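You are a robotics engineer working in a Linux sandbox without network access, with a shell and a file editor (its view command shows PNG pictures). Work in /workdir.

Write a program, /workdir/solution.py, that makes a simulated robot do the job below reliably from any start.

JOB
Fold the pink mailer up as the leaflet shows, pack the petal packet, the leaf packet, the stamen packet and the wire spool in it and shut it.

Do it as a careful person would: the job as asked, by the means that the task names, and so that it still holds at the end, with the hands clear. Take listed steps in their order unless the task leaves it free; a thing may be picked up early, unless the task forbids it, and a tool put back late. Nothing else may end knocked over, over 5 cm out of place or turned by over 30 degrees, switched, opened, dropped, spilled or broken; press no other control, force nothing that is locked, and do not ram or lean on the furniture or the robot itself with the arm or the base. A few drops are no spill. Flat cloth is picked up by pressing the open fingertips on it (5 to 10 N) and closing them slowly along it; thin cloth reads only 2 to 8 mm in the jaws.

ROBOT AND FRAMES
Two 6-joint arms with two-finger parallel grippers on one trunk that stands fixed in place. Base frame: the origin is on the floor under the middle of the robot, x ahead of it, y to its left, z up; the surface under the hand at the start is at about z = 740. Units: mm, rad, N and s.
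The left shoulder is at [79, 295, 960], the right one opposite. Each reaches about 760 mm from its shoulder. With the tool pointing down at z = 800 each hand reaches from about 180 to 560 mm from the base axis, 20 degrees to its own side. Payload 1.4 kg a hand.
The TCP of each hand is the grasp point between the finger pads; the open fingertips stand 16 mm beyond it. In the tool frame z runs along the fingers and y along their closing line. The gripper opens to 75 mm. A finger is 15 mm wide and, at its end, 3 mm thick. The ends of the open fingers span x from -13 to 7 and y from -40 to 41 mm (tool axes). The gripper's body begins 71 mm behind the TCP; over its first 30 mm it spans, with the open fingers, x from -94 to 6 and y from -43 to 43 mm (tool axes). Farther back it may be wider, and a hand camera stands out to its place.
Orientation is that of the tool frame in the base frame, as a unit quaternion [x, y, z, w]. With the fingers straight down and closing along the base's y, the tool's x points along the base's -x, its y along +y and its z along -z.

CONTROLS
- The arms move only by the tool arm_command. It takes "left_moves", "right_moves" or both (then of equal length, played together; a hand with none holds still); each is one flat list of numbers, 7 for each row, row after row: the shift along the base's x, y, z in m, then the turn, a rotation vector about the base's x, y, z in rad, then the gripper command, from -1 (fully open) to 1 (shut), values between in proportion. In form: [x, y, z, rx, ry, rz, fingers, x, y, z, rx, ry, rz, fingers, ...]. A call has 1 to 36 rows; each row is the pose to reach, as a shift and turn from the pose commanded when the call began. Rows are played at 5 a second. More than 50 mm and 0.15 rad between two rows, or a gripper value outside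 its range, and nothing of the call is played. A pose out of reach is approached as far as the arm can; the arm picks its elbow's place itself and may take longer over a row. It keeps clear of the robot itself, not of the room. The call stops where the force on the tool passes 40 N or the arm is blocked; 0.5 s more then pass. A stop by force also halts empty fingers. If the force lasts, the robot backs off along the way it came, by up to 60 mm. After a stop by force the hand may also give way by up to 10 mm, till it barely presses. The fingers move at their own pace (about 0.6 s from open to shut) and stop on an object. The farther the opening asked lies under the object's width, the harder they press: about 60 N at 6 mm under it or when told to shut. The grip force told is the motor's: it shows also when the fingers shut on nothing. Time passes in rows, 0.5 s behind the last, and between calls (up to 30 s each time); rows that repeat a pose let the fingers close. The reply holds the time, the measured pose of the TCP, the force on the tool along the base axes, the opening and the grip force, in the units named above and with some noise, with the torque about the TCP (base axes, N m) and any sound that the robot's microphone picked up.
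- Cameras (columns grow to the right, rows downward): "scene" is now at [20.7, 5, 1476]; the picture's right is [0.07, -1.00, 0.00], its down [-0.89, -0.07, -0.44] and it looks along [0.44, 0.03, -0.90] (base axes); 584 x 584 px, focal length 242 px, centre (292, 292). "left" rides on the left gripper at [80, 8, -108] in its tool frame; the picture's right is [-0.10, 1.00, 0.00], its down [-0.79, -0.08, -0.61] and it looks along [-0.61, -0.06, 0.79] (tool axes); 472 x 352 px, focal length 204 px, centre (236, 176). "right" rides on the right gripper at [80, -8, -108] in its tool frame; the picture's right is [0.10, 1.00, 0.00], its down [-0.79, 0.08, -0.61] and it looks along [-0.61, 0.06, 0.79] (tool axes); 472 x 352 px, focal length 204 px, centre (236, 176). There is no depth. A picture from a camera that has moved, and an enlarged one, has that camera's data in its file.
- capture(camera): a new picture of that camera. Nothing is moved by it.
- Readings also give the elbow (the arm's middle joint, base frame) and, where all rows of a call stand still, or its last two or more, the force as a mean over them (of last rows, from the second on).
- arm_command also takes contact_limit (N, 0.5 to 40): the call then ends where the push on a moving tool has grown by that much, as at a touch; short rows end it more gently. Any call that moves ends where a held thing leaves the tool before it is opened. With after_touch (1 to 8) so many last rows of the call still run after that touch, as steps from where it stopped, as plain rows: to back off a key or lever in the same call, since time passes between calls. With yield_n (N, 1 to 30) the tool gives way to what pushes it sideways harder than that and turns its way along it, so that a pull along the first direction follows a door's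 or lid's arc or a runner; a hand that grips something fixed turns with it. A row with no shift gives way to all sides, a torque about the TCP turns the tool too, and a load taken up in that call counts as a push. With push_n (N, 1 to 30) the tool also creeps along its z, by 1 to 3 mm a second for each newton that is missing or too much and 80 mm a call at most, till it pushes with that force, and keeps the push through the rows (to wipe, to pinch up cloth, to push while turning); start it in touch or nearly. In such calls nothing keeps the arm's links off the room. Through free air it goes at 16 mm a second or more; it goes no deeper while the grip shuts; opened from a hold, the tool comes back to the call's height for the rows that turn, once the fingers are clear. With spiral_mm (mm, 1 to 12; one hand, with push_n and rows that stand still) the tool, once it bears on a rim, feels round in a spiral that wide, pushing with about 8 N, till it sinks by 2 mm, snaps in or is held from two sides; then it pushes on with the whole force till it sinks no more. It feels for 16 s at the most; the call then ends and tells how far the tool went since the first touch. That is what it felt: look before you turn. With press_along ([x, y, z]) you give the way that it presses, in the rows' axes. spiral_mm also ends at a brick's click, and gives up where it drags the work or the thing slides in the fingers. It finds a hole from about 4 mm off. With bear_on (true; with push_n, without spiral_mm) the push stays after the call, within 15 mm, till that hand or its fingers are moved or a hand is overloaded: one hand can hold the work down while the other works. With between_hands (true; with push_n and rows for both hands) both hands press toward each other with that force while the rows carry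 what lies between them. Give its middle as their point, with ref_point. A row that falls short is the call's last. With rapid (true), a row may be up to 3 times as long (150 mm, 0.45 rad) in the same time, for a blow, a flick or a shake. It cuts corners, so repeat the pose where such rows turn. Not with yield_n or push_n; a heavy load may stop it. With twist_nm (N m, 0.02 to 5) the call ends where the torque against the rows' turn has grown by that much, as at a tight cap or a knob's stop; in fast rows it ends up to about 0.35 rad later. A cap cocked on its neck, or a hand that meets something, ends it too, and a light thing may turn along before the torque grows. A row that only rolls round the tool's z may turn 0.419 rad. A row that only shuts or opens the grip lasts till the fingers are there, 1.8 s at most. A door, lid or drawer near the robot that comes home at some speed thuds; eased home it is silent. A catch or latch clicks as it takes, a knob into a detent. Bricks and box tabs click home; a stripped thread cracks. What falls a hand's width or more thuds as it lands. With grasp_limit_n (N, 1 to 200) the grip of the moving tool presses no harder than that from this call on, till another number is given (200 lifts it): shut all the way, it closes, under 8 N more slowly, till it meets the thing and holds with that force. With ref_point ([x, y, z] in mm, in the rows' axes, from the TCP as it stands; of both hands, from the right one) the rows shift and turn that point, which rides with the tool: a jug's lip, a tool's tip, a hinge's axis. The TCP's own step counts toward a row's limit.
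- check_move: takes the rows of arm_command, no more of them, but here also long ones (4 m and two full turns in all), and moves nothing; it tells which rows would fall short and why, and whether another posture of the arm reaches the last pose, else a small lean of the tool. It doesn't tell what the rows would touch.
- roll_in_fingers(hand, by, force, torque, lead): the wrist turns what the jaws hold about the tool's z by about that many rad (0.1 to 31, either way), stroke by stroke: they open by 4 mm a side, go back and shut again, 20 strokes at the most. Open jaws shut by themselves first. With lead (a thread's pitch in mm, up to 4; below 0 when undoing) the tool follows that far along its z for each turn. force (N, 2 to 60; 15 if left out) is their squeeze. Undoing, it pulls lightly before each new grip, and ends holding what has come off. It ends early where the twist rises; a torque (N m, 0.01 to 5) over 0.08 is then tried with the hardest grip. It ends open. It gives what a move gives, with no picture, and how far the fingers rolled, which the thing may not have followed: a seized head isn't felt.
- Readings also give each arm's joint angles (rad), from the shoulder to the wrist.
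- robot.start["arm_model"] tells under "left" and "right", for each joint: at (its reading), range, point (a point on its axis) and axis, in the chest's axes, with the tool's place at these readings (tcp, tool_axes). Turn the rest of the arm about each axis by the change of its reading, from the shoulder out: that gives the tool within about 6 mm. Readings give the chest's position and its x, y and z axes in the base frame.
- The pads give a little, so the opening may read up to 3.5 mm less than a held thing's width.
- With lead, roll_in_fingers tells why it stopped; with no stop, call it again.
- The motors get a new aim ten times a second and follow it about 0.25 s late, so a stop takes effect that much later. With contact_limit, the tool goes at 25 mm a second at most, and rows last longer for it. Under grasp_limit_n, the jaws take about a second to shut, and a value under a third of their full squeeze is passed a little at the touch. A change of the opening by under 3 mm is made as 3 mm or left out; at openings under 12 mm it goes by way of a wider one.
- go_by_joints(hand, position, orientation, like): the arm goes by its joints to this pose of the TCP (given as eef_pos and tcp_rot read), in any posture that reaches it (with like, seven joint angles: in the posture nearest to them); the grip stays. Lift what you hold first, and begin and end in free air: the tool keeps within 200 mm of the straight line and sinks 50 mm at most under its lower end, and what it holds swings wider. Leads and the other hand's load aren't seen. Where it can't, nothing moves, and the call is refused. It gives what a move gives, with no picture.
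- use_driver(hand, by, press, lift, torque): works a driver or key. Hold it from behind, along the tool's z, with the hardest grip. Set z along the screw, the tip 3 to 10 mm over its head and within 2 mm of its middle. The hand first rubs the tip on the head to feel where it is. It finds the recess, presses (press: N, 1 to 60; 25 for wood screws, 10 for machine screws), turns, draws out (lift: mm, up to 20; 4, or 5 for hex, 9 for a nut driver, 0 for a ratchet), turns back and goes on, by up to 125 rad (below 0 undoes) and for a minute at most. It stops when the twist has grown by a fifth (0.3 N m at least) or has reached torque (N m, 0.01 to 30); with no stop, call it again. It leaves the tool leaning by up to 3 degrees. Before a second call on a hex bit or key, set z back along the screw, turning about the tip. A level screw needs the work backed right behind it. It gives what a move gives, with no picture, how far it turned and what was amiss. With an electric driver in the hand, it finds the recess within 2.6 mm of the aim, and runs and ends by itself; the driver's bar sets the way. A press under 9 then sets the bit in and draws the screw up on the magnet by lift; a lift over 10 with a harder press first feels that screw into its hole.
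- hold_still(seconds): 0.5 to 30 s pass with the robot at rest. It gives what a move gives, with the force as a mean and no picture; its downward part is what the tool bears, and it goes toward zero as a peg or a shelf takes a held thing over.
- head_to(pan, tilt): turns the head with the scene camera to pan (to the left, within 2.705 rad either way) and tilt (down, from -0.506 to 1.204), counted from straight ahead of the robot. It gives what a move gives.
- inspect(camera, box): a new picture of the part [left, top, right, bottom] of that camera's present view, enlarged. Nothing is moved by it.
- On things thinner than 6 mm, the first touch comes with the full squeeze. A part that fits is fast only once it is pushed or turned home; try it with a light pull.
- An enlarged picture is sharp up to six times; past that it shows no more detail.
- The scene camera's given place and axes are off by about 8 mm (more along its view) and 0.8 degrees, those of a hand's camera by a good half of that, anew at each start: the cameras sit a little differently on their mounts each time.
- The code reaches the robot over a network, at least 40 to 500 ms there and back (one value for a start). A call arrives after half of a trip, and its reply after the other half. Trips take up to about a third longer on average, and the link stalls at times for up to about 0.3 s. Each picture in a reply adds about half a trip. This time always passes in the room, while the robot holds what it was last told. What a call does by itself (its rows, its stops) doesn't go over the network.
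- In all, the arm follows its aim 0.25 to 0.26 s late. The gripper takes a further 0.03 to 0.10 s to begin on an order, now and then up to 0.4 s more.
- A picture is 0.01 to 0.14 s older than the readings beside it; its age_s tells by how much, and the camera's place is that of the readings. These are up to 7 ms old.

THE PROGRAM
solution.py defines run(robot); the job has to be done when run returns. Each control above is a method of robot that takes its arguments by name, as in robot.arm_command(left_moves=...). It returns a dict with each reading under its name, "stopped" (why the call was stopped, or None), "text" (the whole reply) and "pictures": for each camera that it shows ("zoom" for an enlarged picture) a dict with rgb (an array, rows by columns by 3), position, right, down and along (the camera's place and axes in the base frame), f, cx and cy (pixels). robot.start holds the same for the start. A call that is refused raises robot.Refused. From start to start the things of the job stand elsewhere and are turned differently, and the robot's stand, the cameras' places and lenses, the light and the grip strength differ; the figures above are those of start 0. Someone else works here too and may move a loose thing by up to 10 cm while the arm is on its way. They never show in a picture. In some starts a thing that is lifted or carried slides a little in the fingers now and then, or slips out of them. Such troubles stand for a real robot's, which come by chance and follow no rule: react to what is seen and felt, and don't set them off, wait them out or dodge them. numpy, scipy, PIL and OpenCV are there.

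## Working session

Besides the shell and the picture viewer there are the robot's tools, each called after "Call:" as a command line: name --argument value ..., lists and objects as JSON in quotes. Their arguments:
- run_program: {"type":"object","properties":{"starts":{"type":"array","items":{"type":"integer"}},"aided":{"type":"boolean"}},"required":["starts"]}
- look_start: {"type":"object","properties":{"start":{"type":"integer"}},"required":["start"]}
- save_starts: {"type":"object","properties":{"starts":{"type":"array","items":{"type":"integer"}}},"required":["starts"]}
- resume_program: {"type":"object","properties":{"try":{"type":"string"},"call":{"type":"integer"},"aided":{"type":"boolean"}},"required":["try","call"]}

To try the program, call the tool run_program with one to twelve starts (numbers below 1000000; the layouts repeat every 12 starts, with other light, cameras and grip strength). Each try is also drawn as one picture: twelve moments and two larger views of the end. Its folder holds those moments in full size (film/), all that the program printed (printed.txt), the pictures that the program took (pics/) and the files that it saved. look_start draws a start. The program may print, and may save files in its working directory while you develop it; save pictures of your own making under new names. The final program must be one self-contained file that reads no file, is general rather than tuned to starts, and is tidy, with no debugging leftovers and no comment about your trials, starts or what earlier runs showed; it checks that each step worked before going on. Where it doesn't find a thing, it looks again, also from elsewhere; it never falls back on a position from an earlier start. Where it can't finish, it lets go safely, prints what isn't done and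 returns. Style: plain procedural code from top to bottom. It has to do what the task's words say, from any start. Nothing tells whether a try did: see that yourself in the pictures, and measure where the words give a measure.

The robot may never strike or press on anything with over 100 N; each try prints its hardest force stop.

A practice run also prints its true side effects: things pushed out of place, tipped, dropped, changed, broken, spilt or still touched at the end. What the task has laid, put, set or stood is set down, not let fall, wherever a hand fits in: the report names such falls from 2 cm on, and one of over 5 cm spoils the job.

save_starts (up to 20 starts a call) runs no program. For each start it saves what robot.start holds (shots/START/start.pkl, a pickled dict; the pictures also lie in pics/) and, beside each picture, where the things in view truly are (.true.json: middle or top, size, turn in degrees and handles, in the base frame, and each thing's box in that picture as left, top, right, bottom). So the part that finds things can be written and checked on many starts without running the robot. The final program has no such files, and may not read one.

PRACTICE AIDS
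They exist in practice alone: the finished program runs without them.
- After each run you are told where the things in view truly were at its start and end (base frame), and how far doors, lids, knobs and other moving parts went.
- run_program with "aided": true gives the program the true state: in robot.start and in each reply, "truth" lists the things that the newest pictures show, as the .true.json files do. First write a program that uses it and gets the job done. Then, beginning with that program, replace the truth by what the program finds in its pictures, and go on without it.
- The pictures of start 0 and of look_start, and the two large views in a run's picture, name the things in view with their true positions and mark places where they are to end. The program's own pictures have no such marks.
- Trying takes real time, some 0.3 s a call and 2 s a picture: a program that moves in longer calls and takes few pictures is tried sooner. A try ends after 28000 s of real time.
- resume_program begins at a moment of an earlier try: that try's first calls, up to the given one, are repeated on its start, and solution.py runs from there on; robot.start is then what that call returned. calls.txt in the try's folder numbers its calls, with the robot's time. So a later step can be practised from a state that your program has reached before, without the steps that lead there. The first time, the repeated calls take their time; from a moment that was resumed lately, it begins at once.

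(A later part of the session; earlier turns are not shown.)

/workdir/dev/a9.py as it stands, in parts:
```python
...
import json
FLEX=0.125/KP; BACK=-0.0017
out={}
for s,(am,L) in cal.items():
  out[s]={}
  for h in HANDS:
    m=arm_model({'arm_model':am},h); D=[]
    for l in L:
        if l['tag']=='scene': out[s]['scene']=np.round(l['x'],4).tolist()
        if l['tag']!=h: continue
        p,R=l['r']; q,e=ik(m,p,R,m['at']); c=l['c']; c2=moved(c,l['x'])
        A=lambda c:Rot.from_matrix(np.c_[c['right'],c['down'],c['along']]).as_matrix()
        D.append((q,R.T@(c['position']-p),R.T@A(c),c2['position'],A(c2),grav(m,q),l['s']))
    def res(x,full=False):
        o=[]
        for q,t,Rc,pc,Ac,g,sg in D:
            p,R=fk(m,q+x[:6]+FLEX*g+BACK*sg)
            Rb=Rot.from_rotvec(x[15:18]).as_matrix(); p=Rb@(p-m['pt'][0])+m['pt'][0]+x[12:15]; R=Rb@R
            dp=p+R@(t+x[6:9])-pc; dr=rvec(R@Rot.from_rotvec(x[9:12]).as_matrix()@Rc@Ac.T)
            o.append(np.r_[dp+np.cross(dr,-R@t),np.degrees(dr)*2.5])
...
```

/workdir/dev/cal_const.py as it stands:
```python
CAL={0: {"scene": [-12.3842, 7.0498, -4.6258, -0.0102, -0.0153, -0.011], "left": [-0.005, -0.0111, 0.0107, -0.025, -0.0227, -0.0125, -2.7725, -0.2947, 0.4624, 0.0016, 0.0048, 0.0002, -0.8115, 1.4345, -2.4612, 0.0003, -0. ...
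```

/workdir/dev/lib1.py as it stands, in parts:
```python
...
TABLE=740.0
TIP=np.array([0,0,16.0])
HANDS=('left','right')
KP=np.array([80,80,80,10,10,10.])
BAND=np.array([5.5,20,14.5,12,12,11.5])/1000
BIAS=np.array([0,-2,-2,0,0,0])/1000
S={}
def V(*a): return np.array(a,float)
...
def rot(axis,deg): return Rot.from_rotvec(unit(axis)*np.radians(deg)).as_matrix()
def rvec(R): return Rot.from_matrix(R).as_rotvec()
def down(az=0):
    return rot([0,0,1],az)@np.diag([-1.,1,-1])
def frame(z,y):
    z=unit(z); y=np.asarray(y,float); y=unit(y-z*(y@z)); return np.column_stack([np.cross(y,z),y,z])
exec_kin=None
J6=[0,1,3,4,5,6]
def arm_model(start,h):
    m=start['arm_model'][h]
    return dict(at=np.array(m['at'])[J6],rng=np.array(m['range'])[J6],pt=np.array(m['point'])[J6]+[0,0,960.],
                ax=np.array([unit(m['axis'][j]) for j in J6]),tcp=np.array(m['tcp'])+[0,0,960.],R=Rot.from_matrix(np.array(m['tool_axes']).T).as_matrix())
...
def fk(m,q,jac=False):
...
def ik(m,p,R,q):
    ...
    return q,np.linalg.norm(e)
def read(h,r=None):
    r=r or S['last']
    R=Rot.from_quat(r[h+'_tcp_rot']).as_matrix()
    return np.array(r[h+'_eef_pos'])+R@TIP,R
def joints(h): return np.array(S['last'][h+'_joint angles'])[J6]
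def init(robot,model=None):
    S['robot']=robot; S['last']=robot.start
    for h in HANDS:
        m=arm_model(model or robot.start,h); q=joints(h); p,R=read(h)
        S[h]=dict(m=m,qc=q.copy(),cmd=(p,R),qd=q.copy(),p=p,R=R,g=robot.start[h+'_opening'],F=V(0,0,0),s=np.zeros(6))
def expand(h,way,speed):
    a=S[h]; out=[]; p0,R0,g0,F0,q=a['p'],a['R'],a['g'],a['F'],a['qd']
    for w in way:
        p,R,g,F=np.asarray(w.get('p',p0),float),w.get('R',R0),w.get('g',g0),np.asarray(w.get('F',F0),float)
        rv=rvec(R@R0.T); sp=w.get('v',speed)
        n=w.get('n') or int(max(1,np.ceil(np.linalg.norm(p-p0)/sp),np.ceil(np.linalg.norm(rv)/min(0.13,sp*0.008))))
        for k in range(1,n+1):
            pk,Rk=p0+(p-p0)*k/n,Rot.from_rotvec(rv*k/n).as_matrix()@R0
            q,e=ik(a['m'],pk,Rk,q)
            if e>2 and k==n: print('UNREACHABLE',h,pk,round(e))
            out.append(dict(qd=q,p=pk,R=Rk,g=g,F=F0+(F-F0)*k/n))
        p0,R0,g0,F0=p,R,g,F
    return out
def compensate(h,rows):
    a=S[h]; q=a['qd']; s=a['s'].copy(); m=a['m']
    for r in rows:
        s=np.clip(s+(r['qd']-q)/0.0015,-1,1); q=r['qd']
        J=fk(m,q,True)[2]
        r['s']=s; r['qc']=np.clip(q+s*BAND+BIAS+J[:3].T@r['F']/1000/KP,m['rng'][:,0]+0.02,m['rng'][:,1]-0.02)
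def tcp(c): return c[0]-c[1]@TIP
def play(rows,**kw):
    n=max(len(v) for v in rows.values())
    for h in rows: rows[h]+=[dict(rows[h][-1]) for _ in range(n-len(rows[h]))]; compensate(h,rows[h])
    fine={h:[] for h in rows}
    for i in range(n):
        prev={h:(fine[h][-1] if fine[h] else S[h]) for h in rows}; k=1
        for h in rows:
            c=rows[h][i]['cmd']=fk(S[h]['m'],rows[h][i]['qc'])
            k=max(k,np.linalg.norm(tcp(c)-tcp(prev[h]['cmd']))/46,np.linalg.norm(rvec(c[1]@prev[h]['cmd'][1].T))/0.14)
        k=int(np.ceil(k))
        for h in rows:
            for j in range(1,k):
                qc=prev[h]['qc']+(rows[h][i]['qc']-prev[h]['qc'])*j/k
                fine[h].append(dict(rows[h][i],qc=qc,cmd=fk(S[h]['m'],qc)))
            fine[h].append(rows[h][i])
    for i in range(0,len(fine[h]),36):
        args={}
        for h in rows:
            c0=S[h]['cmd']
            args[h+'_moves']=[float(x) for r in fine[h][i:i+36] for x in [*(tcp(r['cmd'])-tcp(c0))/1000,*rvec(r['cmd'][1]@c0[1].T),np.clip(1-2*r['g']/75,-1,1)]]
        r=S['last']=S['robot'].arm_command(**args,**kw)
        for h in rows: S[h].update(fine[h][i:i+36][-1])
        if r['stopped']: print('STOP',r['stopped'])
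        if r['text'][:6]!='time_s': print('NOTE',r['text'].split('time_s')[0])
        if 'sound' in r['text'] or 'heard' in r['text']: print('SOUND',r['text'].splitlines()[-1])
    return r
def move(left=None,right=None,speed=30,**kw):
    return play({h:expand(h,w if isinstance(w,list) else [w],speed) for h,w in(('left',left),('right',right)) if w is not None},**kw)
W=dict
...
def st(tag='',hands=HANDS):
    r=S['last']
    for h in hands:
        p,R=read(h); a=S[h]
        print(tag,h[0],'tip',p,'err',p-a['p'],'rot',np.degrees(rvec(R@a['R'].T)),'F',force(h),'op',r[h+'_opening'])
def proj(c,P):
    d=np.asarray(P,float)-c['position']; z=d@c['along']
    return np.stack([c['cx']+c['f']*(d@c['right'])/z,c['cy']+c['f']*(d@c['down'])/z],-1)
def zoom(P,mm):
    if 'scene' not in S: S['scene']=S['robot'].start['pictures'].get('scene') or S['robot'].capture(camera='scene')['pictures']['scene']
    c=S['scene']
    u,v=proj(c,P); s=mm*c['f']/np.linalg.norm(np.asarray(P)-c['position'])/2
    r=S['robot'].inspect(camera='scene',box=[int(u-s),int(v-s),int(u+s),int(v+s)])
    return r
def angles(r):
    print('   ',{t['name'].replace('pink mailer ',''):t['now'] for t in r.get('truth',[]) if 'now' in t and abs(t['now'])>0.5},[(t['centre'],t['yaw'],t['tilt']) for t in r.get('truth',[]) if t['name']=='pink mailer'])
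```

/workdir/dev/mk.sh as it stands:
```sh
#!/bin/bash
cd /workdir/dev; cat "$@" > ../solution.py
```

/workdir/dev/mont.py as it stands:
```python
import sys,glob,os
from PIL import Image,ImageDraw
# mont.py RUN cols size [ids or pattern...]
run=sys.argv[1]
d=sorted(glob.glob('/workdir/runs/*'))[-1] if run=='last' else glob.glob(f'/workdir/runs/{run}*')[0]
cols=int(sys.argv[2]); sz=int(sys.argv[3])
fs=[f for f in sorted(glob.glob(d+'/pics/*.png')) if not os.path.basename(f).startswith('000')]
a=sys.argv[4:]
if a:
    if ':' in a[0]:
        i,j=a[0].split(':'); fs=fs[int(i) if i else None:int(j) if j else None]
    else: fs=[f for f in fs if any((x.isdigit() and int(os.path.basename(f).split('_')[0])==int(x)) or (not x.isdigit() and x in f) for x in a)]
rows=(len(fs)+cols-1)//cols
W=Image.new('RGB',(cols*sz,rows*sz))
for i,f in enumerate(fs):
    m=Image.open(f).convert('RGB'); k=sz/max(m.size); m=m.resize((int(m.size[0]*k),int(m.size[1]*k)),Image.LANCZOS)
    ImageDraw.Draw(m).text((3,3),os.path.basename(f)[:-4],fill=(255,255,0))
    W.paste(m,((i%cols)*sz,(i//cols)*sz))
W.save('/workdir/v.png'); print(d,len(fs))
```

View /workdir/v.png

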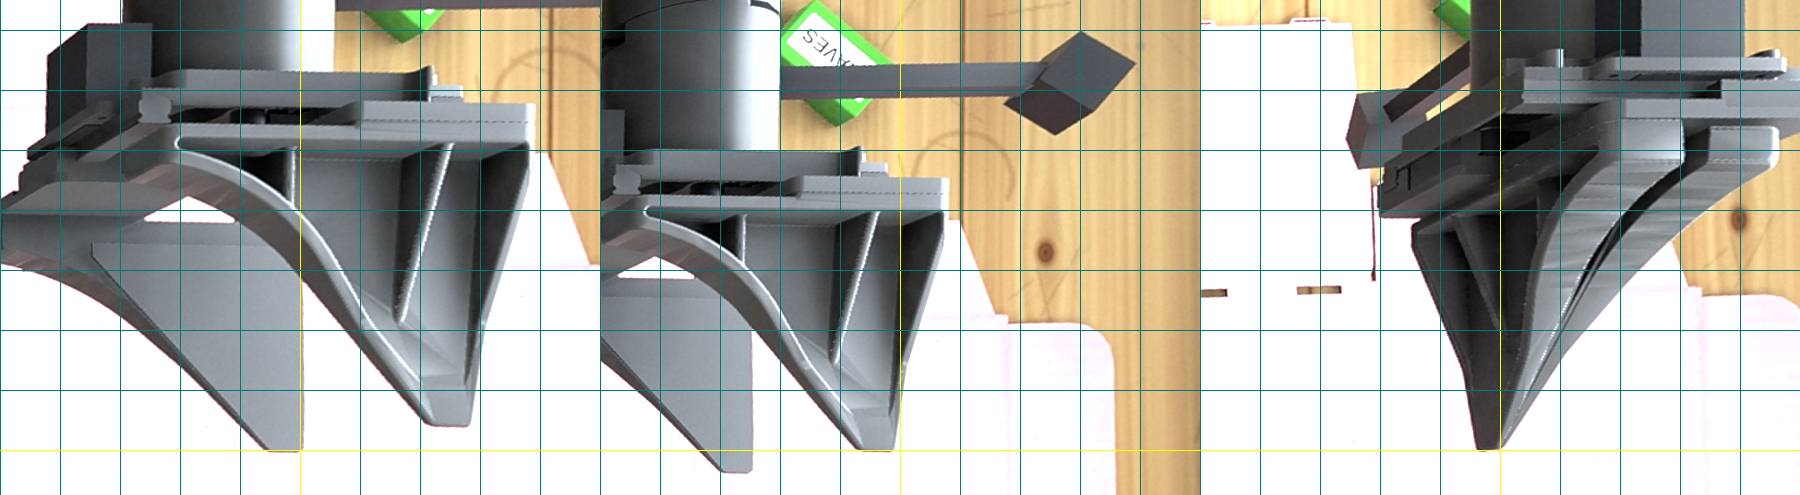

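```bash
cd /workdir/dev; python3 - <<'E'
s=open('lib1.py').read()
s=s.replace("exec_kin=None\n","")
s=s.replace("def read(h,r=None):","""FLEX=0.125/KP; BACK=-0.0017
LOG=open('log.txt','w') if __name__!='__main__' else None
def log(*a): print(*a,file=LOG,flush=True)
def grav(m,q):
    p,R,J,pt=fk(m,q,True); ax=J[3:].T
    com=np.array([(pt[1]+pt[2])/2,(pt[2]+pt[3])/2,(pt[3]+pt[4])/2,(pt[4]+pt[5])/2,pt[5]+R@[0,0,45]]); w=np.array([1.4,1.0,.45,.4,.75])*9.81/1000
    arm=np.array([(w[max(j-1,0):,None]*(com[max(j-1,0):]-pt[j])).sum(0) for j in range(6)])
    return ax[:,1]*arm[:,0]-ax[:,0]*arm[:,1]
def true_model(m,x):
    x=np.array(x); Rb=Rot.from_rotvec(x[15:18]).as_matrix(); o=m['pt'][0]
    return dict(at=m['at']-x[:6],rng=m['rng'],pt=(m['pt']-o)@Rb.T+o+x[12:15],ax=m['ax']@Rb.T,tcp=Rb@(m['tcp']-o)+o+x[12:15],R=Rb@m['R'])
def where(h):
    a=S[h]; q=joints(h); return fk(a['t'],q+FLEX*grav(a['m'],q)+BACK*a['s'])
def set_cal(h,x):
    a=S[h]; a['t']=true_model(a['m'],x); a['x']=np.array(x); a['qd']=joints(h)+FLEX*grav(a['m'],joints(h)); a['p'],a['R']=fk(a['t'],a['qd'])
def hand(az,lean_to=0,lean=0):
    return rot([-np.sin(np.radians(lean_to)),np.cos(np.radians(lean_to)),0],lean)@down(az)
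def read(h,r=None):""")
s=s.replace("q,e=ik(a['m'],pk,Rk,q)","q,e=ik(a['t'],pk,Rk,q)").replace("print('UNREACH","log('UNREACH")
s=s.replace("np.clip(q+s*BAND+BIAS+J[:3].T@r['F']/1000/KP,","np.clip(q-FLEX*grav(m,q)+s*(BAND-BACK)+BIAS+J[:3].T@r['F']/1000*(1/KP+FLEX),")
s=s.replace("""        if r['stopped']: print('STOP',r['stopped'])
        if r['text'][:6]!='time_s': print('NOTE',r['text'].split('time_s')[0])
        if 'sound' in r['text'] or 'heard' in r['text']: print('SOUND',r['text'].splitlines()[-1])
""","""        extra=[l for l in r['text'].splitlines() if not l.startswith(('time_s','left_','right_','chest','head pan','left joints','right joints'))]
        if extra: log('NOTE',r['time_s'],extra)
""")
s=s.replace("p,R=read(h); a=S[h]\n        print(tag","p,R=where(h); a=S[h]\n        log(tag")
s=s.replace("u,v=proj(c,P);","u,v=proj(c,P);").replace("    print('   ',{t","    log('   ',{t").replace("    return r\ndef angles","    angles(r); return r\ndef angles")
s+='''
def B(X,Y,Z=0.):
    x,y,a=S['box']; return V(x+X*np.cos(a)-Y*np.sin(a),y+X*np.sin(a)+Y*np.cos(a),TABLE+Z)
def D(X,Y,Z=0.): return B(X,Y,Z)-B(0,0,0)
'''
open('lib2.py','w').write(s)
E
cat > e4.py <<'E'
def arc(hinge,out,r,a0,a1,step=10,F=0,T=0,**kw):
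    way=[]
    for a in np.linspace(a0,a1,int(abs(a1-a0)/step+.99)+1):
        e=out*np.cos(np.radians(a))+V(0,0,1)*np.sin(np.radians(a)); t=-out*np.sin(np.radians(a))+V(0,0,1)*np.cos(np.radians(a))
        way.append(W(p=hinge+r*e,F=-F*e+T*t,**kw))
    return way
def run(robot):
    init(robot); S['box']=[365,81,np.radians(-88.8)]
    for h in HANDS: set_cal(h,CAL[0][h])
    RR=hand(60,-90,25); RL=hand(-90,180,12)
    move(left=W(p=B(-40,-132,60),R=RL,g=0),right=W(p=B(50,0,60),R=RR,g=0))
    move(left=[W(p=B(-40,-132,8)),W(p=B(-40,-132,0),F=[0,0,-2],n=3)],right=[W(p=B(50,0,12)),W(p=B(50,0,3),F=[0,0,-12],n=3)],speed=15); st('down')
    move(left=[W(p=B(-40,-121,0),n=4),W(F=D(0,3,-1.5),n=3)]); st('edge'); zoom(B(0,-80),220)
    for a0,a1 in((0,15),(15,30),(30,60)):
        move(left=arc(B(-40,-56.5,1.5),D(0,-1),64,a0,a1,5,F=3,T=0.5),speed=6); st(a1,['left']); zoom(B(0,-80),220)
    move(left=[W(p=B(-40,-140,40),F=[0,0,0])]); zoom(B(0,-80),220)
E
./mk.sh lib2.py cal_const.py e4.py; cat > lg.sh <<'E'
#!/bin/bash
d=$(ls -d /workdir/runs/* | tail -1); cat $d/log.txt $d/printed.txt 2>/dev/null; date
E
chmod +x lg.sh
```

```text
(no output)
```

Call:
run_program --starts '[0]' --aided true

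```text
start 0: the program ran to its end; ended at 18 s after 12 calls; force stops 0; side effects: kit box is still touched; picture: runs/006_start0/film.png
truly, at the start (base frame, mm): pink mailer middle [365.0, 81.0, 741.0], turned -89.0 degrees; petal packet middle [385.0, 404.0, 749.0], turned -99.0 degrees; pink mailer inside top [369.0, 81.0, 743.0], turned -89.0 degrees; leaf packet middle [489.0, 312.0, 748.0], turned 140.0 degrees; stamen packet middle [276.0, -341.0, 748.0], turned 123.0 degrees; wire spool middle [445.0, -329.0, 748.0], turned -89.0 degrees; pink mailer left outer wall middle [362.0, 211.0, 741.0], turned to -0.0 degrees (shut 90.0, open 0.0); pink mailer left wall top middle [361.0, 246.0, 741.0], turned to 0.0 degrees (shut 90.0, open 0.0); pink mailer left front ear middle [276.0, 199.0, 741.0], turned to -0.0 degrees (shut 90.0, open 0.0); pink mailer left inner wall middle [361.0, 280.0, 741.0], turned to 0.0 degrees (shut 90.0, open 0.0); pink mailer left back ear middle [449.0, 203.0, 741.0], turned to 0.0 degrees (shut 90.0, open 0.0); pink mailer right front ear middle [282.0, -41.0, 741.0], turned to -0.0 degrees (shut 90.0, open 0.0); pink mailer front wall middle [278.0, 79.0, 741.0], turned to 0.0 degrees (shut 90.0, open 0.0); pink mailer right wall top middle [369.0, -84.0, 741.0], turned to 0.0 degrees (shut 90.0, open 0.0); pink mailer right outer wall middle [368.0, -49.0, 741.0], turned to -0.0 degrees (shut 90.0, open 0.0); pink mailer right inner wall middle [370.0, -118.0, 741.0], turned to 0.0 degrees (shut 90.0, open 0.0)
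truly, at the end (base frame, mm): pink mailer middle [365.0, 81.0, 741.0], turned -89.0 degrees; petal packet middle [385.0, 404.0, 749.0], turned -99.0 degrees; pink mailer inside top [369.0, 81.0, 743.0], turned -89.0 degrees; leaf packet middle [489.0, 312.0, 748.0], turned 140.0 degrees; pink mailer right outer wall middle [368.0, -49.0, 741.0], turned to 0.0 degrees (shut 90.0, open 0.0); pink mailer front wall middle [278.0, 79.0, 741.0], turned to 0.0 degrees (shut 90.0, open 0.0); pink mailer right front ear middle [282.0, -41.0, 742.0], turned to 0.0 degrees (shut 90.0, open 0.0); pink mailer right wall top middle [369.0, -84.0, 742.0], turned to -0.0 degrees (shut 90.0, open 0.0); pink mailer left front ear middle [276.0, 199.0, 742.0], turned to 0.0 degrees (shut 90.0, open 0.0); pink mailer right back ear middle [455.0, -37.0, 741.0], turned to 0.0 degrees (shut 90.0, open 0.0); pink mailer back wall middle [454.0, 83.0, 741.0], turned to 0.0 degrees (shut 90.0, open 0.0); pink mailer right inner wall middle [370.0, -118.0, 742.0], turned to -0.0 degrees (shut 90.0, open 0.0); pink mailer left outer wall middle [362.0, 211.0, 741.0], turned to 0.0 degrees (shut 90.0, open 0.0); pink mailer right lid wing middle [543.0, -25.0, 741.0], turned to 0.0 degrees (shut 90.0, open 0.0); pink mailer left wall top middle [361.0, 246.0, 742.0], turned to -0.0 degrees (shut 90.0, open 0.0); pink mailer lid middle [540.0, 85.0, 742.0], turned to -0.0 degrees (shut 90.0, open 0.0)
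truly, parts that move: pink mailer left outer wall turns from 90 (shut) to 0 (open) degrees: -0 at the start, -0 to -0 on the way, 0 at the end; pink mailer left wall top turns from 90 (shut) to 0 (open) degrees: 0 at the start, 0 to 0 on the way, -0 at the end; pink mailer left front ear turns from 90 (shut) to 0 (open) degrees: -0 at the start, -0 to -0 on the way, 0 at the end; pink mailer left inner wall turns from 90 (shut) to 0 (open) degrees: 0 at the start, 0 to 0 on the way, 0 at the end; pink mailer left back ear turns from 90 (shut) to 0 (open) degrees: 0 at the start, 0 to 0 on the way, 0 at the end; pink mailer right front ear turns from 90 (shut) to 0 (open) degrees: -0 at the start, -0 to -0 on the way, 0 at the end; pink mailer front wall turns from 90 (shut) to 0 (open) degrees: 0 at the start, 0 to 0 on the way, 0 at the end; pink mailer right wall top turns from 90 (shut) to 0 (open) degrees: 0 at the start, 0 to 0 on the way, -0 at the end
```

```bash
cd /workdir; dev/lg.sh; python3 dev/mont.py last 5 320
```

```text
NOTE 3.6 ["left hand out of reach, approached as far as the arm can: row 14 (row 14: the arm would meet the robot's body; short by 11.0 mm and 0.087 rad)"]
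down l tip [234.6 127.5 744.7] err [2.4 9.2 4.7] rot [0.1 0.9 5.2] F [-1.7 -4.4  9.7] op 0.0
down r tip [357.8  24.6 741.4] err [-8.3 -6.4 -1.6] rot [-1.7  1.2  0.2] F [  0.9   0.6 -12.4] op 0.0
edge l tip [257.4 120.  748.6] err [14.2  1.5  8.6] rot [-1.  -0.9  4.7] F [-0.2 -4.2 11.1] op 0.0
edge r tip [357.1  24.2 741. ] err [-9.  -6.8 -2. ] rot [-1.7  1.4  0.2] F [  0.9   0.6 -12.3] op 0.0
    {} [([365.0, 81.0, 741.0], -89.0, 0)]
15 l tip [267.9 112.  772. ] err [22.1 -6.5 13.9] rot [-2.8 -2.8  4.9] F [-1.1 -2.9 10.2] op 0.0
    {} [([365.0, 81.0, 741.0], -89.0, 0)]
30 l tip [273.1 114.7 785.6] err [20.9 -3.9 12.1] rot [-2.4 -2.7  4.8] F [-1.4 -3.   9.3] op 0.0
    {} [([365.0, 81.0, 741.0], -89.0, 0)]
60 l tip [290.  118.1 806.1] err [14.4 -1.   9.1] rot [-2.  -1.3  5.1] F [-0.3 -2.6  5.5] op 0.0
    {} [([365.0, 81.0, 741.0], -89.0, 0)]
    {} [([365.0, 81.0, 741.0], -89.0, 0)]
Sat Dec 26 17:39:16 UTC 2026
/workdir/runs/006_start0 5
```

View /workdir/v.png

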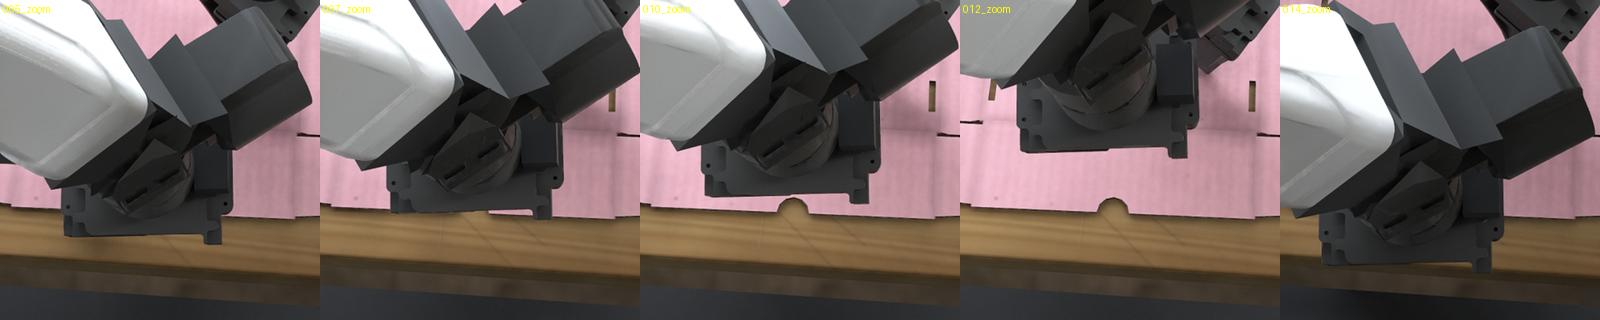

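```bash
cd /workdir/dev; cat >> lib2.py <<'E'
UP=V(0,0,1)
def arc(hinge,out,r,a0,a1,step=10,F=0,T=0,**kw):
    way=[]
    for a in np.linspace(a0,a1,int(abs(a1-a0)/step+.99)+1):
        e=out*np.cos(np.radians(a))+UP*np.sin(np.radians(a)); t=-out*np.sin(np.radians(a))+UP*np.cos(np.radians(a))
        way.append(W(p=hinge+r*e,F=-F*e+T*t,**kw))
    return way
def lag(h):
    a=S[h]; log('   lag',h[0],(a['qc']-joints(h))*1000,'Fread',S['last'][h+'_wrist_force'],S['last'][h+'_ft_torque'])
E
cat > e4.py <<'E'
def run(robot):
    init(robot); S['box']=[365,81,np.radians(-88.8)]
    for h in HANDS: set_cal(h,CAL[0][h])
    RR=hand(60,-90,20); RL=hand(0,90,10)
    move(left=W(p=B(-240,0,60),R=RL,g=0),right=W(p=B(50,0,60),R=RR,g=0))
    move(left=[W(p=B(-240,0,8)),W(p=B(-240,0,0),n=2),W(F=[0,0,-2],n=2)],right=[W(p=B(50,0,12)),W(p=B(50,0,0),n=2),W(F=[0,0,-12],n=3)],speed=15); st('down'); lag('right')
    move(left=[W(p=B(-231,0,0),n=4),W(F=D(3,0,-1.5),n=3)]); st('edge'); zoom(B(-170,0,20),220); robot.capture(camera='left')
    for a0,a1 in((0,8),(8,16),(16,30),(30,50)):
        move(left=arc(B(-98.3,0,1.5),D(-1,0),132,a0,a1,4,F=3,T=0.3),speed=6); st(a1,['left']); zoom(B(-170,0,20),220)
    move(left=[W(p=B(-260,0,110),F=[0,0,0])]); zoom(B(-170,0,20),220)
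E
./mk.sh lib2.py cal_const.py e4.py
cat > a3.py <<'E'
exec(open('lib1.py').read())
import pickle
np.set_printoptions(precision=2)
for s in (0,1):
  am,log=pickle.load(open(f'../runs/004_start{s}/log.pkl','rb'))
  for h in('right',):
   m=arm_model({'arm_model':am},h)
   for mode in range(5):
    A=[];b=[]
    for l in log:
        r=l['r']; q=np.array(r[h+'_joint angles'])[J6]; p,R,J,_=fk(m,q,True)
        qc,e=ik(m,*l['cmd'][h][:2],q); J=J.copy(); J[:3]=(J[:3]+np.cross(J[3:].T,-R@TIP).T)/1000
        P=[np.linalg.pinv(J[:3].T),np.linalg.pinv(J.T)[:3],(np.linalg.inv(J@J.T+1e-4*np.eye(6))@J)[:3],(np.linalg.inv(J@J.T+1e-3*np.eye(6))@J)[:3],(np.linalg.inv(J@J.T+1e-2*np.eye(6))@J)[:3]][mode]
        A.append(-P*(qc-q)); b.append(r[h+'_wrist_force'])
    A=np.vstack(A);b=np.ravel(b); k=np.linalg.lstsq(A,b,rcond=None)[0]; print(s,h,mode,k,np.std(A@k-b),np.std(b))
E
python3 a3.py
```

```text
0 right 0 [ 25.57  18.64 113.39   3.01  -1.28  22.49] 1.0483769287004874 1.988728054307824
0 right 1 [22.47 30.6  20.78  3.88  6.38  1.59] 0.677447761680063 1.988728054307824
0 right 2 [22.52 30.71 20.91  3.94  6.4   1.59] 0.6767416780459908 1.988728054307824
0 right 3 [23.   31.66 22.1   4.45  6.59  1.61] 0.672263427598368 1.988728054307824
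0 right 4 [27.46 39.35 33.4   8.07  8.77  1.87] 0.6907664260914959 1.988728054307824
1 right 0 [ 23.71  19.67 128.29   5.56  -5.38  34.21] 1.0140883258503646 2.081576296681416
1 right 1 [23.05 29.29 24.69  1.19  7.46  2.85] 0.6513149130508138 2.081576296681416
1 right 2 [23.1  29.39 24.83  1.26  7.43  2.86] 0.6510009605587476 2.081576296681416
1 right 3 [23.54 30.25 26.08  1.83  7.23  2.93] 0.6496525444053143 2.081576296681416
1 right 4 [27.69 37.3  38.39  5.53  6.11  3.65] 0.6814476252424998 2.081576296681416
```

Call:
run_program --starts '[0]' --aided true

```text
start 0: the program ran to its end; ended at 23 s after 15 calls; force stops 0; side effects: kit box is still touched; picture: runs/007_start0/film.png
truly, at the start (base frame, mm): pink mailer middle [365.0, 81.0, 741.0], turned -89.0 degrees; petal packet middle [385.0, 404.0, 749.0], turned -99.0 degrees; pink mailer inside top [369.0, 81.0, 743.0], turned -89.0 degrees; leaf packet middle [489.0, 312.0, 748.0], turned 140.0 degrees; stamen packet middle [276.0, -341.0, 748.0], turned 123.0 degrees; wire spool middle [445.0, -329.0, 748.0], turned -89.0 degrees; pink mailer left outer wall middle [362.0, 211.0, 741.0], turned to -0.0 degrees (shut 90.0, open 0.0); pink mailer left wall top middle [361.0, 246.0, 741.0], turned to 0.0 degrees (shut 90.0, open 0.0); pink mailer left front ear middle [276.0, 199.0, 741.0], turned to -0.0 degrees (shut 90.0, open 0.0); pink mailer left inner wall middle [361.0, 280.0, 741.0], turned to 0.0 degrees (shut 90.0, open 0.0); pink mailer left back ear middle [449.0, 203.0, 741.0], turned to 0.0 degrees (shut 90.0, open 0.0); pink mailer right front ear middle [282.0, -41.0, 741.0], turned to -0.0 degrees (shut 90.0, open 0.0); pink mailer front wall middle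 [278.0, 79.0, 741.0], turned to 0.0 degrees (shut 90.0, open 0.0); pink mailer right wall top middle [369.0, -84.0, 741.0], turned to 0.0 degrees (shut 90.0, open 0.0); pink mailer right outer wall middle [368.0, -49.0, 741.0], turned to -0.0 degrees (shut 90.0, open 0.0); pink mailer right inner wall middle [370.0, -118.0, 741.0], turned to 0.0 degrees (shut 90.0, open 0.0)
truly, at the end (base frame, mm): pink mailer middle [365.0, 81.0, 741.0], turned -89.0 degrees; petal packet middle [385.0, 404.0, 749.0], turned -99.0 degrees; pink mailer inside top [369.0, 81.0, 743.0], turned -89.0 degrees; leaf packet middle [489.0, 312.0, 748.0], turned 140.0 degrees; pink mailer right outer wall middle [368.0, -49.0, 741.0], turned to 0.0 degrees (shut 90.0, open 0.0); pink mailer front wall middle [278.0, 79.0, 741.0], turned to 0.0 degrees (shut 90.0, open 0.0); pink mailer right front ear middle [282.0, -41.0, 742.0], turned to 0.0 degrees (shut 90.0, open 0.0); pink mailer right wall top middle [369.0, -84.0, 742.0], turned to -0.0 degrees (shut 90.0, open 0.0); pink mailer back wall middle [454.0, 83.0, 741.0], turned to 0.0 degrees (shut 90.0, open 0.0); pink mailer right back ear middle [455.0, -37.0, 741.0], turned to 0.0 degrees (shut 90.0, open 0.0); pink mailer left inner wall middle [361.0, 280.0, 742.0], turned to 0.4 degrees (shut 90.0, open 0.0); pink mailer right inner wall middle [370.0, -118.0, 742.0], turned to -0.0 degrees (shut 90.0, open 0.0); pink mailer left wall top middle [361.0, 246.0, 742.0], turned to 0.3 degrees (shut 90.0, open 0.0); pink mailer left outer wall middle [362.0, 211.0, 741.0], turned to -0.0 degrees (shut 90.0, open 0.0); pink mailer right lid wing middle [543.0, -25.0, 741.0], turned to 0.0 degrees (shut 90.0, open 0.0); pink mailer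 lid middle [540.0, 85.0, 742.0], turned to -0.0 degrees (shut 90.0, open 0.0)
truly, parts that move: pink mailer left outer wall turns from 90 (shut) to 0 (open) degrees: -0 at the start, -0 to 5.5 on the way, -0 at the end; pink mailer left wall top turns from 90 (shut) to 0 (open) degrees: 0 at the start, 0 to 4.3 on the way, 0.3 at the end; pink mailer left front ear turns from 90 (shut) to 0 (open) degrees: -0 at the start, -0 to -0 on the way, 0 at the end; pink mailer left inner wall turns from 90 (shut) to 0 (open) degrees: 0 at the start, 0 to 3.9 on the way, 0.4 at the end; pink mailer left back ear turns from 90 (shut) to 0 (open) degrees: 0 at the start, 0 to 0 on the way, -0 at the end; pink mailer right front ear turns from 90 (shut) to 0 (open) degrees: -0 at the start, -0 to -0 on the way, 0 at the end; pink mailer front wall turns from 90 (shut) to 0 (open) degrees: 0 at the start, 0 to 0 on the way, 0 at the end; pink mailer right wall top turns from 90 (shut) to 0 (open) degrees: 0 at the start, 0 to 0 on the way, -0 at the end
```

```bash
cd /workdir; dev/lg.sh; python3 dev/mont.py last 4 360
```

```text
down l tip [360.6 321.3 738.9] err [ 0.6  0.4 -1.1] rot [-0.1  0.2 -0.2] F [ 0.  -0.1 -2.8] op 0.0
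down r tip [363.2  28.4 740.8] err [-2.8 -2.6  0.8] rot [-0.5 -0.2  0.4] F [  0.3   0.1 -12.1] op 0.0
   lag r [ -1.9 100.2  33.9   2.4  33.   -1.7] Fread [1.2, 1.0, 18.7] [-0.12, -0.01, 0.08]
edge l tip [362.1 310.1 739.4] err [ 2.  -1.8 -0.6] rot [-0.1 -0.4  0.1] F [-0.1 -2.9 -0.3] op 0.0
edge r tip [363.3  28.6 740.9] err [-2.7 -2.4  0.9] rot [-0.4 -0.2  0.3] F [  0.3   0.1 -12.1] op 0.0
    {} [([365.0, 81.0, 741.0], -89.0, 0)]
8 l tip [359.8 307.9 760.6] err [-0.4 -2.1  0.7] rot [-0.3  0.5  0.3] F [ 0.2 -3.1 -1.2] op 0.0
    {'left inner wall': 3.9, 'left wall top': 4.3, 'left outer wall': 5.5} [([365.0, 81.0, 741.0], -89.0, 0)]
16 l tip [359.1 291.2 778.4] err [ -1.2 -14.9   0.5] rot [-3.5  0.6  0.4] F [-0.  -0.1 -0.7] op 0.0
    {} [([365.0, 81.0, 741.0], -89.0, 0)]
30 l tip [360.6 277.9 808.2] err [  0.  -15.7   0.7] rot [-3.4  0.1  0.2] F [-0.   0.5 -0. ] op 0.0
    {} [([365.0, 81.0, 741.0], -89.0, 0)]
50 l tip [360.6 249.9 841.1] err [ -0.6 -14.2  -1.5] rot [-3.2  0.2  0.1] F [ 0.1  1.  -0.3] op 0.0
    {} [([365.0, 81.0, 741.0], -89.0, 0)]
    {} [([365.0, 81.0, 741.0], -89.0, 0)]
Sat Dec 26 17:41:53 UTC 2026
/workdir/runs/007_start0 7
```

View /workdir/v.png

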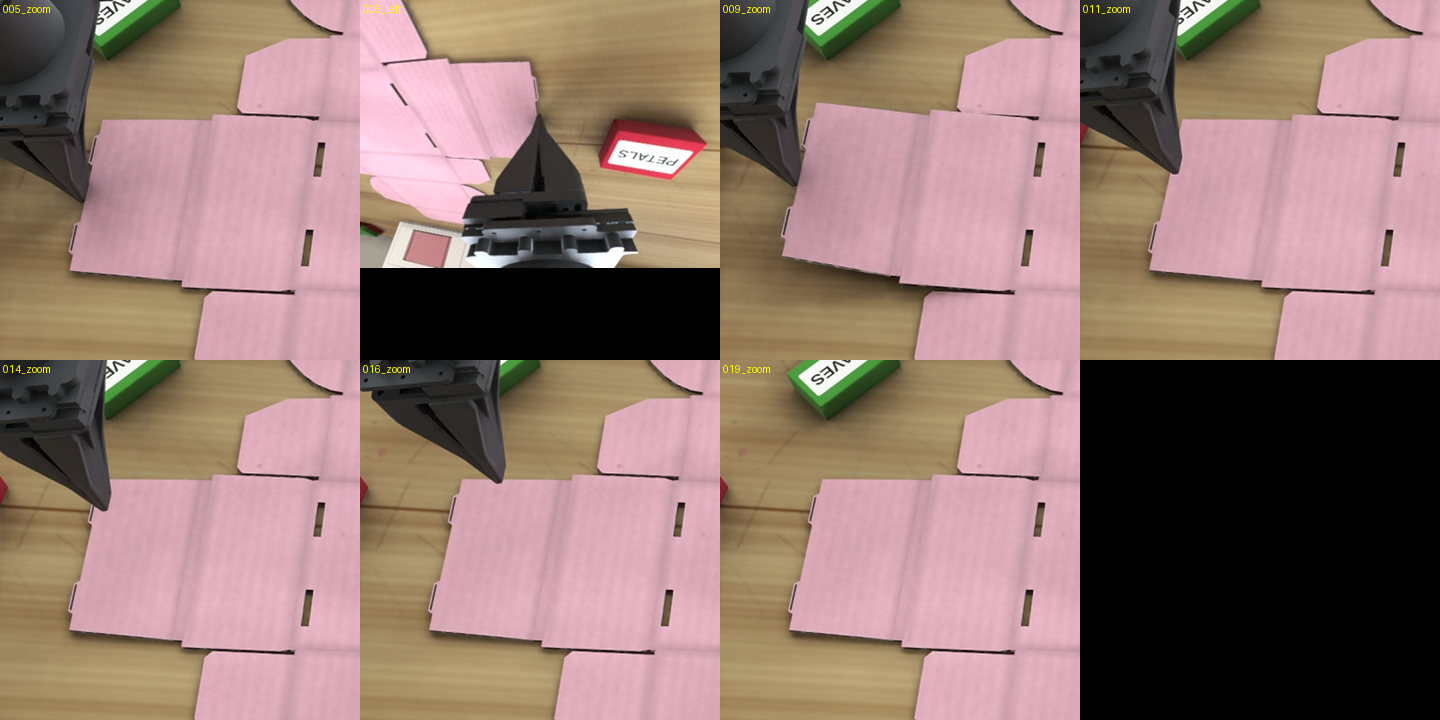

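```bash
cd /workdir/dev; cat > e4.py <<'E'
def run(robot):
    init(robot); S['box']=[365,81,np.radians(-88.8)]
    for h in HANDS: set_cal(h,CAL[0][h])
    RR=hand(60,-90,30); RL=hand(0,90,14)
    Z=lambda:zoom(B(-130,0,20),260)
    move(left=W(p=B(-240,0,60),R=RL,g=0),right=W(p=B(70,0,60),R=RR,g=0))
    move(left=[W(p=B(-240,0,8)),W(p=B(-240,0,0),n=2),W(F=[0,0,-2],n=2)],right=[W(p=B(70,0,12)),W(p=B(70,0,2),n=2),W(F=[0,0,-12],n=3)],speed=15); st('down')
    move(left=[W(p=B(-231,0,0),n=4),W(F=D(5,0,-1),n=3),W(p=B(-229,0,22),F=D(5,0,0),n=4)]); st('edge'); Z()
    move(left=[W(p=B(-205,0,30),F=D(0,0,0),R=hand(0,90,45),n=6)]); st('in',['left']); Z()
    move(left=[W(p=B(-145,0,35),v=10)]); st('in',['left']); Z()
    for x in (-110,-100,-85,-70):
        move(left=[W(p=B(x,0,40),v=8),W(n=2)]); st(x,['left']); Z()
        move(left=[W(p=B(-190,0,30),v=15)]); Z()
    robot.hold_still(seconds=20); Z()
E
./mk.sh lib2.py cal_const.py e4.py
```

```text
(no output)
```

Call:
run_program --starts '[0]' --aided true

```text
start 0: the program ran to its end; ended at 65 s after 26 calls; force stops 0; side effects: kit box is still touched; picture: runs/008_start0/film.png
truly, at the start (base frame, mm): pink mailer middle [365.0, 81.0, 741.0], turned -89.0 degrees; petal packet middle [385.0, 404.0, 749.0], turned -99.0 degrees; pink mailer inside top [369.0, 81.0, 743.0], turned -89.0 degrees; leaf packet middle [489.0, 312.0, 748.0], turned 140.0 degrees; stamen packet middle [276.0, -341.0, 748.0], turned 123.0 degrees; wire spool middle [445.0, -329.0, 748.0], turned -89.0 degrees; pink mailer left outer wall middle [362.0, 211.0, 741.0], turned to -0.0 degrees (shut 90.0, open 0.0); pink mailer left wall top middle [361.0, 246.0, 741.0], turned to 0.0 degrees (shut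 90.0, open 0.0); pink mailer left front ear middle [276.0, 199.0, 741.0], turned to -0.0 degrees (shut 90.0, open 0.0); pink mailer left inner wall middle [361.0, 280.0, 741.0], turned to 0.0 degrees (shut 90.0, open 0.0); pink mailer left back ear middle [449.0, 203.0, 741.0], turned to 0.0 degrees (shut 90.0, open 0.0); pink mailer right front ear middle [282.0, -41.0, 741.0], turned to -0.0 degrees (shut 90.0, open 0.0); pink mailer front wall middle [278.0, 79.0, 741.0], turned to 0.0 degrees (shut 90.0, open 0.0); pink mailer right wall top middle [369.0, -84.0, 741.0], turned to 0.0 degrees (shut 90.0, open 0.0); pink mailer right outer wall middle [368.0, -49.0, 741.0], turned to -0.0 degrees (shut 90.0, open 0.0); pink mailer right inner wall middle [370.0, -118.0, 741.0], turned to 0.0 degrees (shut 90.0, open 0.0)
truly, at the end (base frame, mm): pink mailer middle [365.0, 81.0, 741.0], turned -89.0 degrees; petal packet middle [385.0, 404.0, 749.0], turned -99.0 degrees; pink mailer inside top [369.0, 81.0, 743.0], turned -89.0 degrees; leaf packet middle [489.0, 312.0, 748.0], turned 140.0 degrees; stamen packet middle [276.0, -341.0, 748.0], turned 123.0 degrees; pink mailer left inner wall middle [361.0, 280.0, 742.0], turned to -0.0 degrees (shut 90.0, open 0.0); pink mailer right outer wall middle [369.0, -49.0, 742.0], turned to 0.0 degrees (shut 90.0, open 0.0); pink mailer left wall top middle [361.0, 246.0, 742.0], turned to -0.1 degrees (shut 90.0, open 0.0); pink mailer left outer wall middle [362.0, 211.0, 742.0], turned to 0.1 degrees (shut 90.0, open 0.0); pink mailer right wall top middle [369.0, -84.0, 742.0], turned to -0.0 degrees (shut 90.0, open 0.0); pink mailer right front ear middle [282.0, -41.0, 742.0], turned to 0.0 degrees (shut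 90.0, open 0.0); pink mailer right back ear middle [455.0, -37.0, 742.0], turned to 0.0 degrees (shut 90.0, open 0.0); pink mailer front wall middle [278.0, 79.0, 742.0], turned to 0.0 degrees (shut 90.0, open 0.0); pink mailer right inner wall middle [370.0, -118.0, 742.0], turned to -0.0 degrees (shut 90.0, open 0.0); pink mailer left back ear middle [449.0, 203.0, 742.0], turned to -0.0 degrees (shut 90.0, open 0.0); pink mailer back wall middle [454.0, 83.0, 741.0], turned to 0.0 degrees (shut 90.0, open 0.0)
truly, parts that move: pink mailer left outer wall turns from 90 (shut) to 0 (open) degrees: -0 at the start, -0 to 4.6 on the way, 0.1 at the end; pink mailer left wall top turns from 90 (shut) to 0 (open) degrees: 0 at the start, -0.1 to 7.1 on the way, -0.1 at the end; pink mailer left front ear turns from 90 (shut) to 0 (open) degrees: -0 at the start, -0 to -0 on the way, -0 at the end; pink mailer left inner wall turns from 90 (shut) to 0 (open) degrees: 0 at the start, 0 to 6.7 on the way, -0 at the end; pink mailer left back ear turns from 90 (shut) to 0 (open) degrees: 0 at the start, 0 to 0 on the way, -0 at the end; pink mailer right front ear turns from 90 (shut) to 0 (open) degrees: -0 at the start, -0 to -0 on the way, 0 at the end; pink mailer front wall turns from 90 (shut) to 0 (open) degrees: 0 at the start, 0 to 0 on the way, 0 at the end; pink mailer right wall top turns from 90 (shut) to 0 (open) degrees: 0 at the start, 0 to 0 on the way, -0 at the end
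```

```bash
cd /workdir; dev/lg.sh; python3 dev/mont.py last 6 280
```

```text
down l tip [359.8 322.  739.1] err [-0.2  1.1 -0.9] rot [-0.1 -0.  -0.1] F [-0.1 -0.3 -2.8] op 0.0
down r tip [362.6   7.9 741.9] err [-3.9 -3.2 -0.1] rot [-0.4  0.2  0.2] F [  0.3   0.1 -12.7] op 0.0
edge l tip [359.6 305.6 764.8] err [-0.6 -4.3  2.8] rot [-0.7  0.5  0.3] F [ 0.4 -4.8 -0.9] op 0.0
edge r tip [362.    8.2 741.4] err [-4.5 -2.8 -0.6] rot [-0.2  0.3  0.1] F [  0.2  -0.2 -12.6] op 0.0
    {'left inner wall': 6.7, 'left wall top': 7.1, 'left outer wall': 4.6} [([365.0, 81.0, 741.0], -89.0, 0)]
in l tip [363.5 289.8 768.4] err [ 2.7  3.8 -1.6] rot [ 1.2 -0.1  0.3] F [-0.1 -0.8  0.3] op 0.0
    {} [([365.0, 81.0, 741.0], -89.0, 0)]
in l tip [359.3 226.7 774.6] err [-2.7  0.7 -0.4] rot [ 0.2  0.3 -0.2] F [ 0.4 -0.3  0. ] op 0.0
    {} [([365.0, 81.0, 741.0], -89.0, 0)]
-110 l tip [361.4 190.9 778.6] err [-1.3 -0.1 -1.4] rot [ 0.3  0.4 -0. ] F [0.3 0.4 0.7] op 0.0
    {} [([365.0, 81.0, 741.0], -89.0, 0)]
    {} [([365.0, 81.0, 741.0], -89.0, 0)]
-100 l tip [362.5 181.5 778.6] err [-0.4  0.5 -1.4] rot [ 0.2  0.1 -0.2] F [0.1 0.  0.3] op 0.0
    {} [([365.0, 81.0, 741.0], -89.0, 0)]
    {} [([365.0, 81.0, 741.0], -89.0, 0)]
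-85 l tip [362.  166.6 778.3] err [-1.2  0.6 -1.7] rot [ 0.3  0.3 -0. ] F [ 0.2 -0.   0.4] op 0.0
    {} [([365.0, 81.0, 741.0], -89.0, 0)]
    {} [([365.0, 81.0, 741.0], -89.0, 0)]
-70 l tip [360.8 151.3 777.7] err [-2.7  0.3 -2.3] rot [ 0.2  0.1 -0.1] F [-0.2  0.6  1. ] op 0.0
    {} [([365.0, 81.0, 741.0], -89.0, 0)]
    {} [([365.0, 81.0, 741.0], -89.0, 0)]
    {} [([365.0, 81.0, 741.0], -89.0, 0)]
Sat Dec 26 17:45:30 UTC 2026
/workdir/runs/008_start0 12
```

View /workdir/v.png

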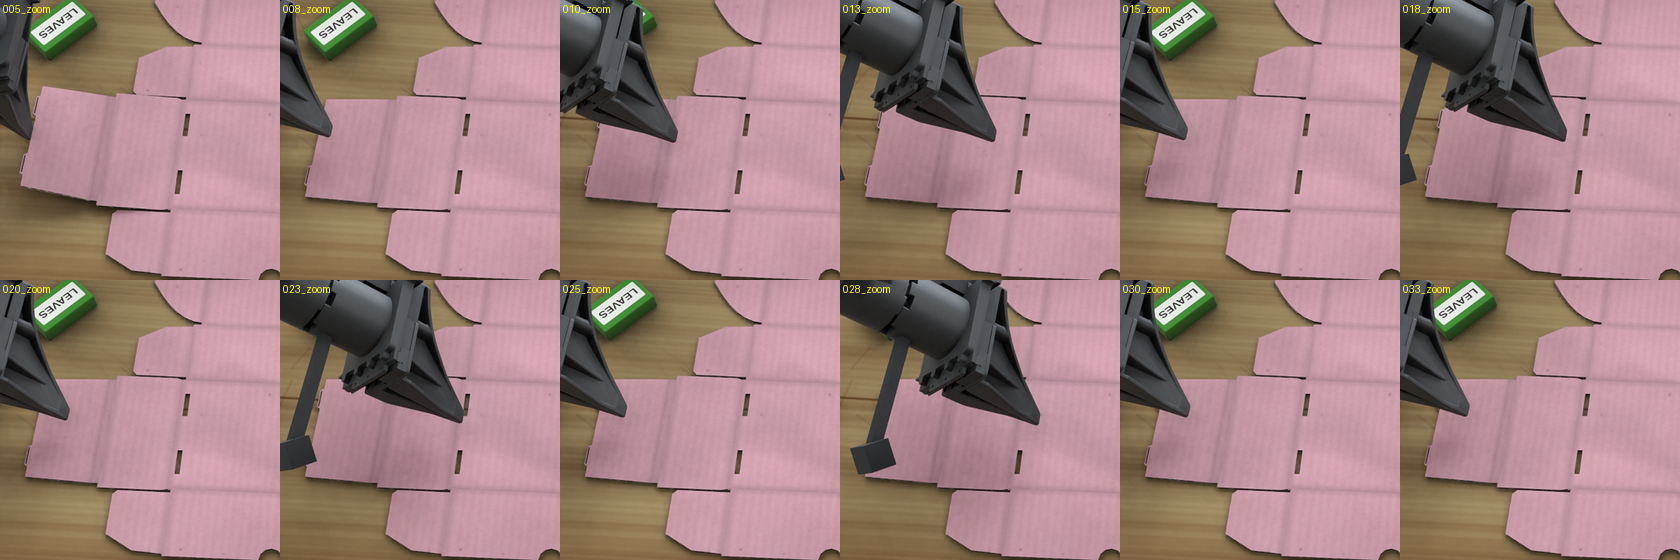

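```bash
cd /workdir/dev; python3 - <<'E'
s=open('lib2.py').read()
s=s.replace("F=V(0,0,0),s=","F=V(0,0,0),at=V(0,0,0),s=")
s=s.replace("p0,R0,g0,F0,q=a['p'],a['R'],a['g'],a['F'],a['qd']","p0,R0,g0,F0,q,at=a['p'],a['R'],a['g'],a['F'],a['qd'],a['at']")
s=s.replace("rv=rvec(R@R0.T); sp","at=np.asarray(w.get('at',at),float); rv=rvec(R@R0.T); sp")
s=s.replace("g=g,F=F0+(F-F0)*k/n)","g=g,at=at,F=F0+(F-F0)*k/n)")
s=s.replace("J[:3].T@r['F']/1000*(1/KP+FLEX)","J.T@np.r_[r['F'],np.cross(r['R']@r['at'],r['F'])]/1000*(1/KP+FLEX)")
open('lib2.py','w').write(s)
E
cat > e5.py <<'E'
def roll_up(h,hinge,out,L,az,amax,Z,press=8,sq=4):
    R0=hand(az); sg=np.sign(R0[:,1]@out); R0=frame(-UP,out*sg); ax=np.cross(out,UP)
    A=hinge+out*(L+4-75)+UP*3
    def pose(a,g=75): 
        R=rot(ax,a)@R0; return W(p=A+R[:,1]*sg*g/2,R=R)
    w=pose(-2.3)
    move(**{h:[W(p=w['p']+UP*40,R=w['R'],g=75),W(p=w['p']+UP*5,v=12),W(p=w['p'],n=2),W(F=-UP*press,at=[0,-sg*20,0],n=3)]},grasp_limit_n=sq); st('down',[h])
    move(**{h:[W(pose(-2.3,70),g=0,n=8)]}); st('shut',[h]); Z()
    g=S['last'][h+'_opening']; d=g-L
    for a in amax:
        way=[]
        for t in np.arange(S.get('a',0)+5,a+1,5):
            e=V(L*np.cos(np.radians(t))+d,L*np.sin(np.radians(t)))
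            way.append(W(pose(np.degrees(np.arctan2(e[1],e[0]))-2.3,np.linalg.norm(e)),at=[0,-sg*36,0],n=1))
        move(**{h:way}); S['a']=a; st(a,[h]); Z()
    S['a']=0
    move(**{h:[W(g=75,F=[0,0,0],n=5),W(p=S[h]['p']+S[h]['R']@[0,0,-60])]}); Z()
def run(robot):
    init(robot); S['box']=[365,81,np.radians(-88.8)]
    for h in HANDS: set_cal(h,CAL[0][h])
    move(right=W(p=V(300,-350,900)))
    roll_up('left',B(-164.6,0),D(-1,0),63,0,(15,30,45,60),lambda:zoom(B(-170,0,20),220))
    move(left=W(p=V(300,350,900),R=hand(0)))
    roll_up('right',B(94.8,-85),D(1,0),51,0,(20,40),lambda:zoom(B(110,-70,20),220))
E
./mk.sh lib2.py cal_const.py e5.py
```

```text
(no output)
```

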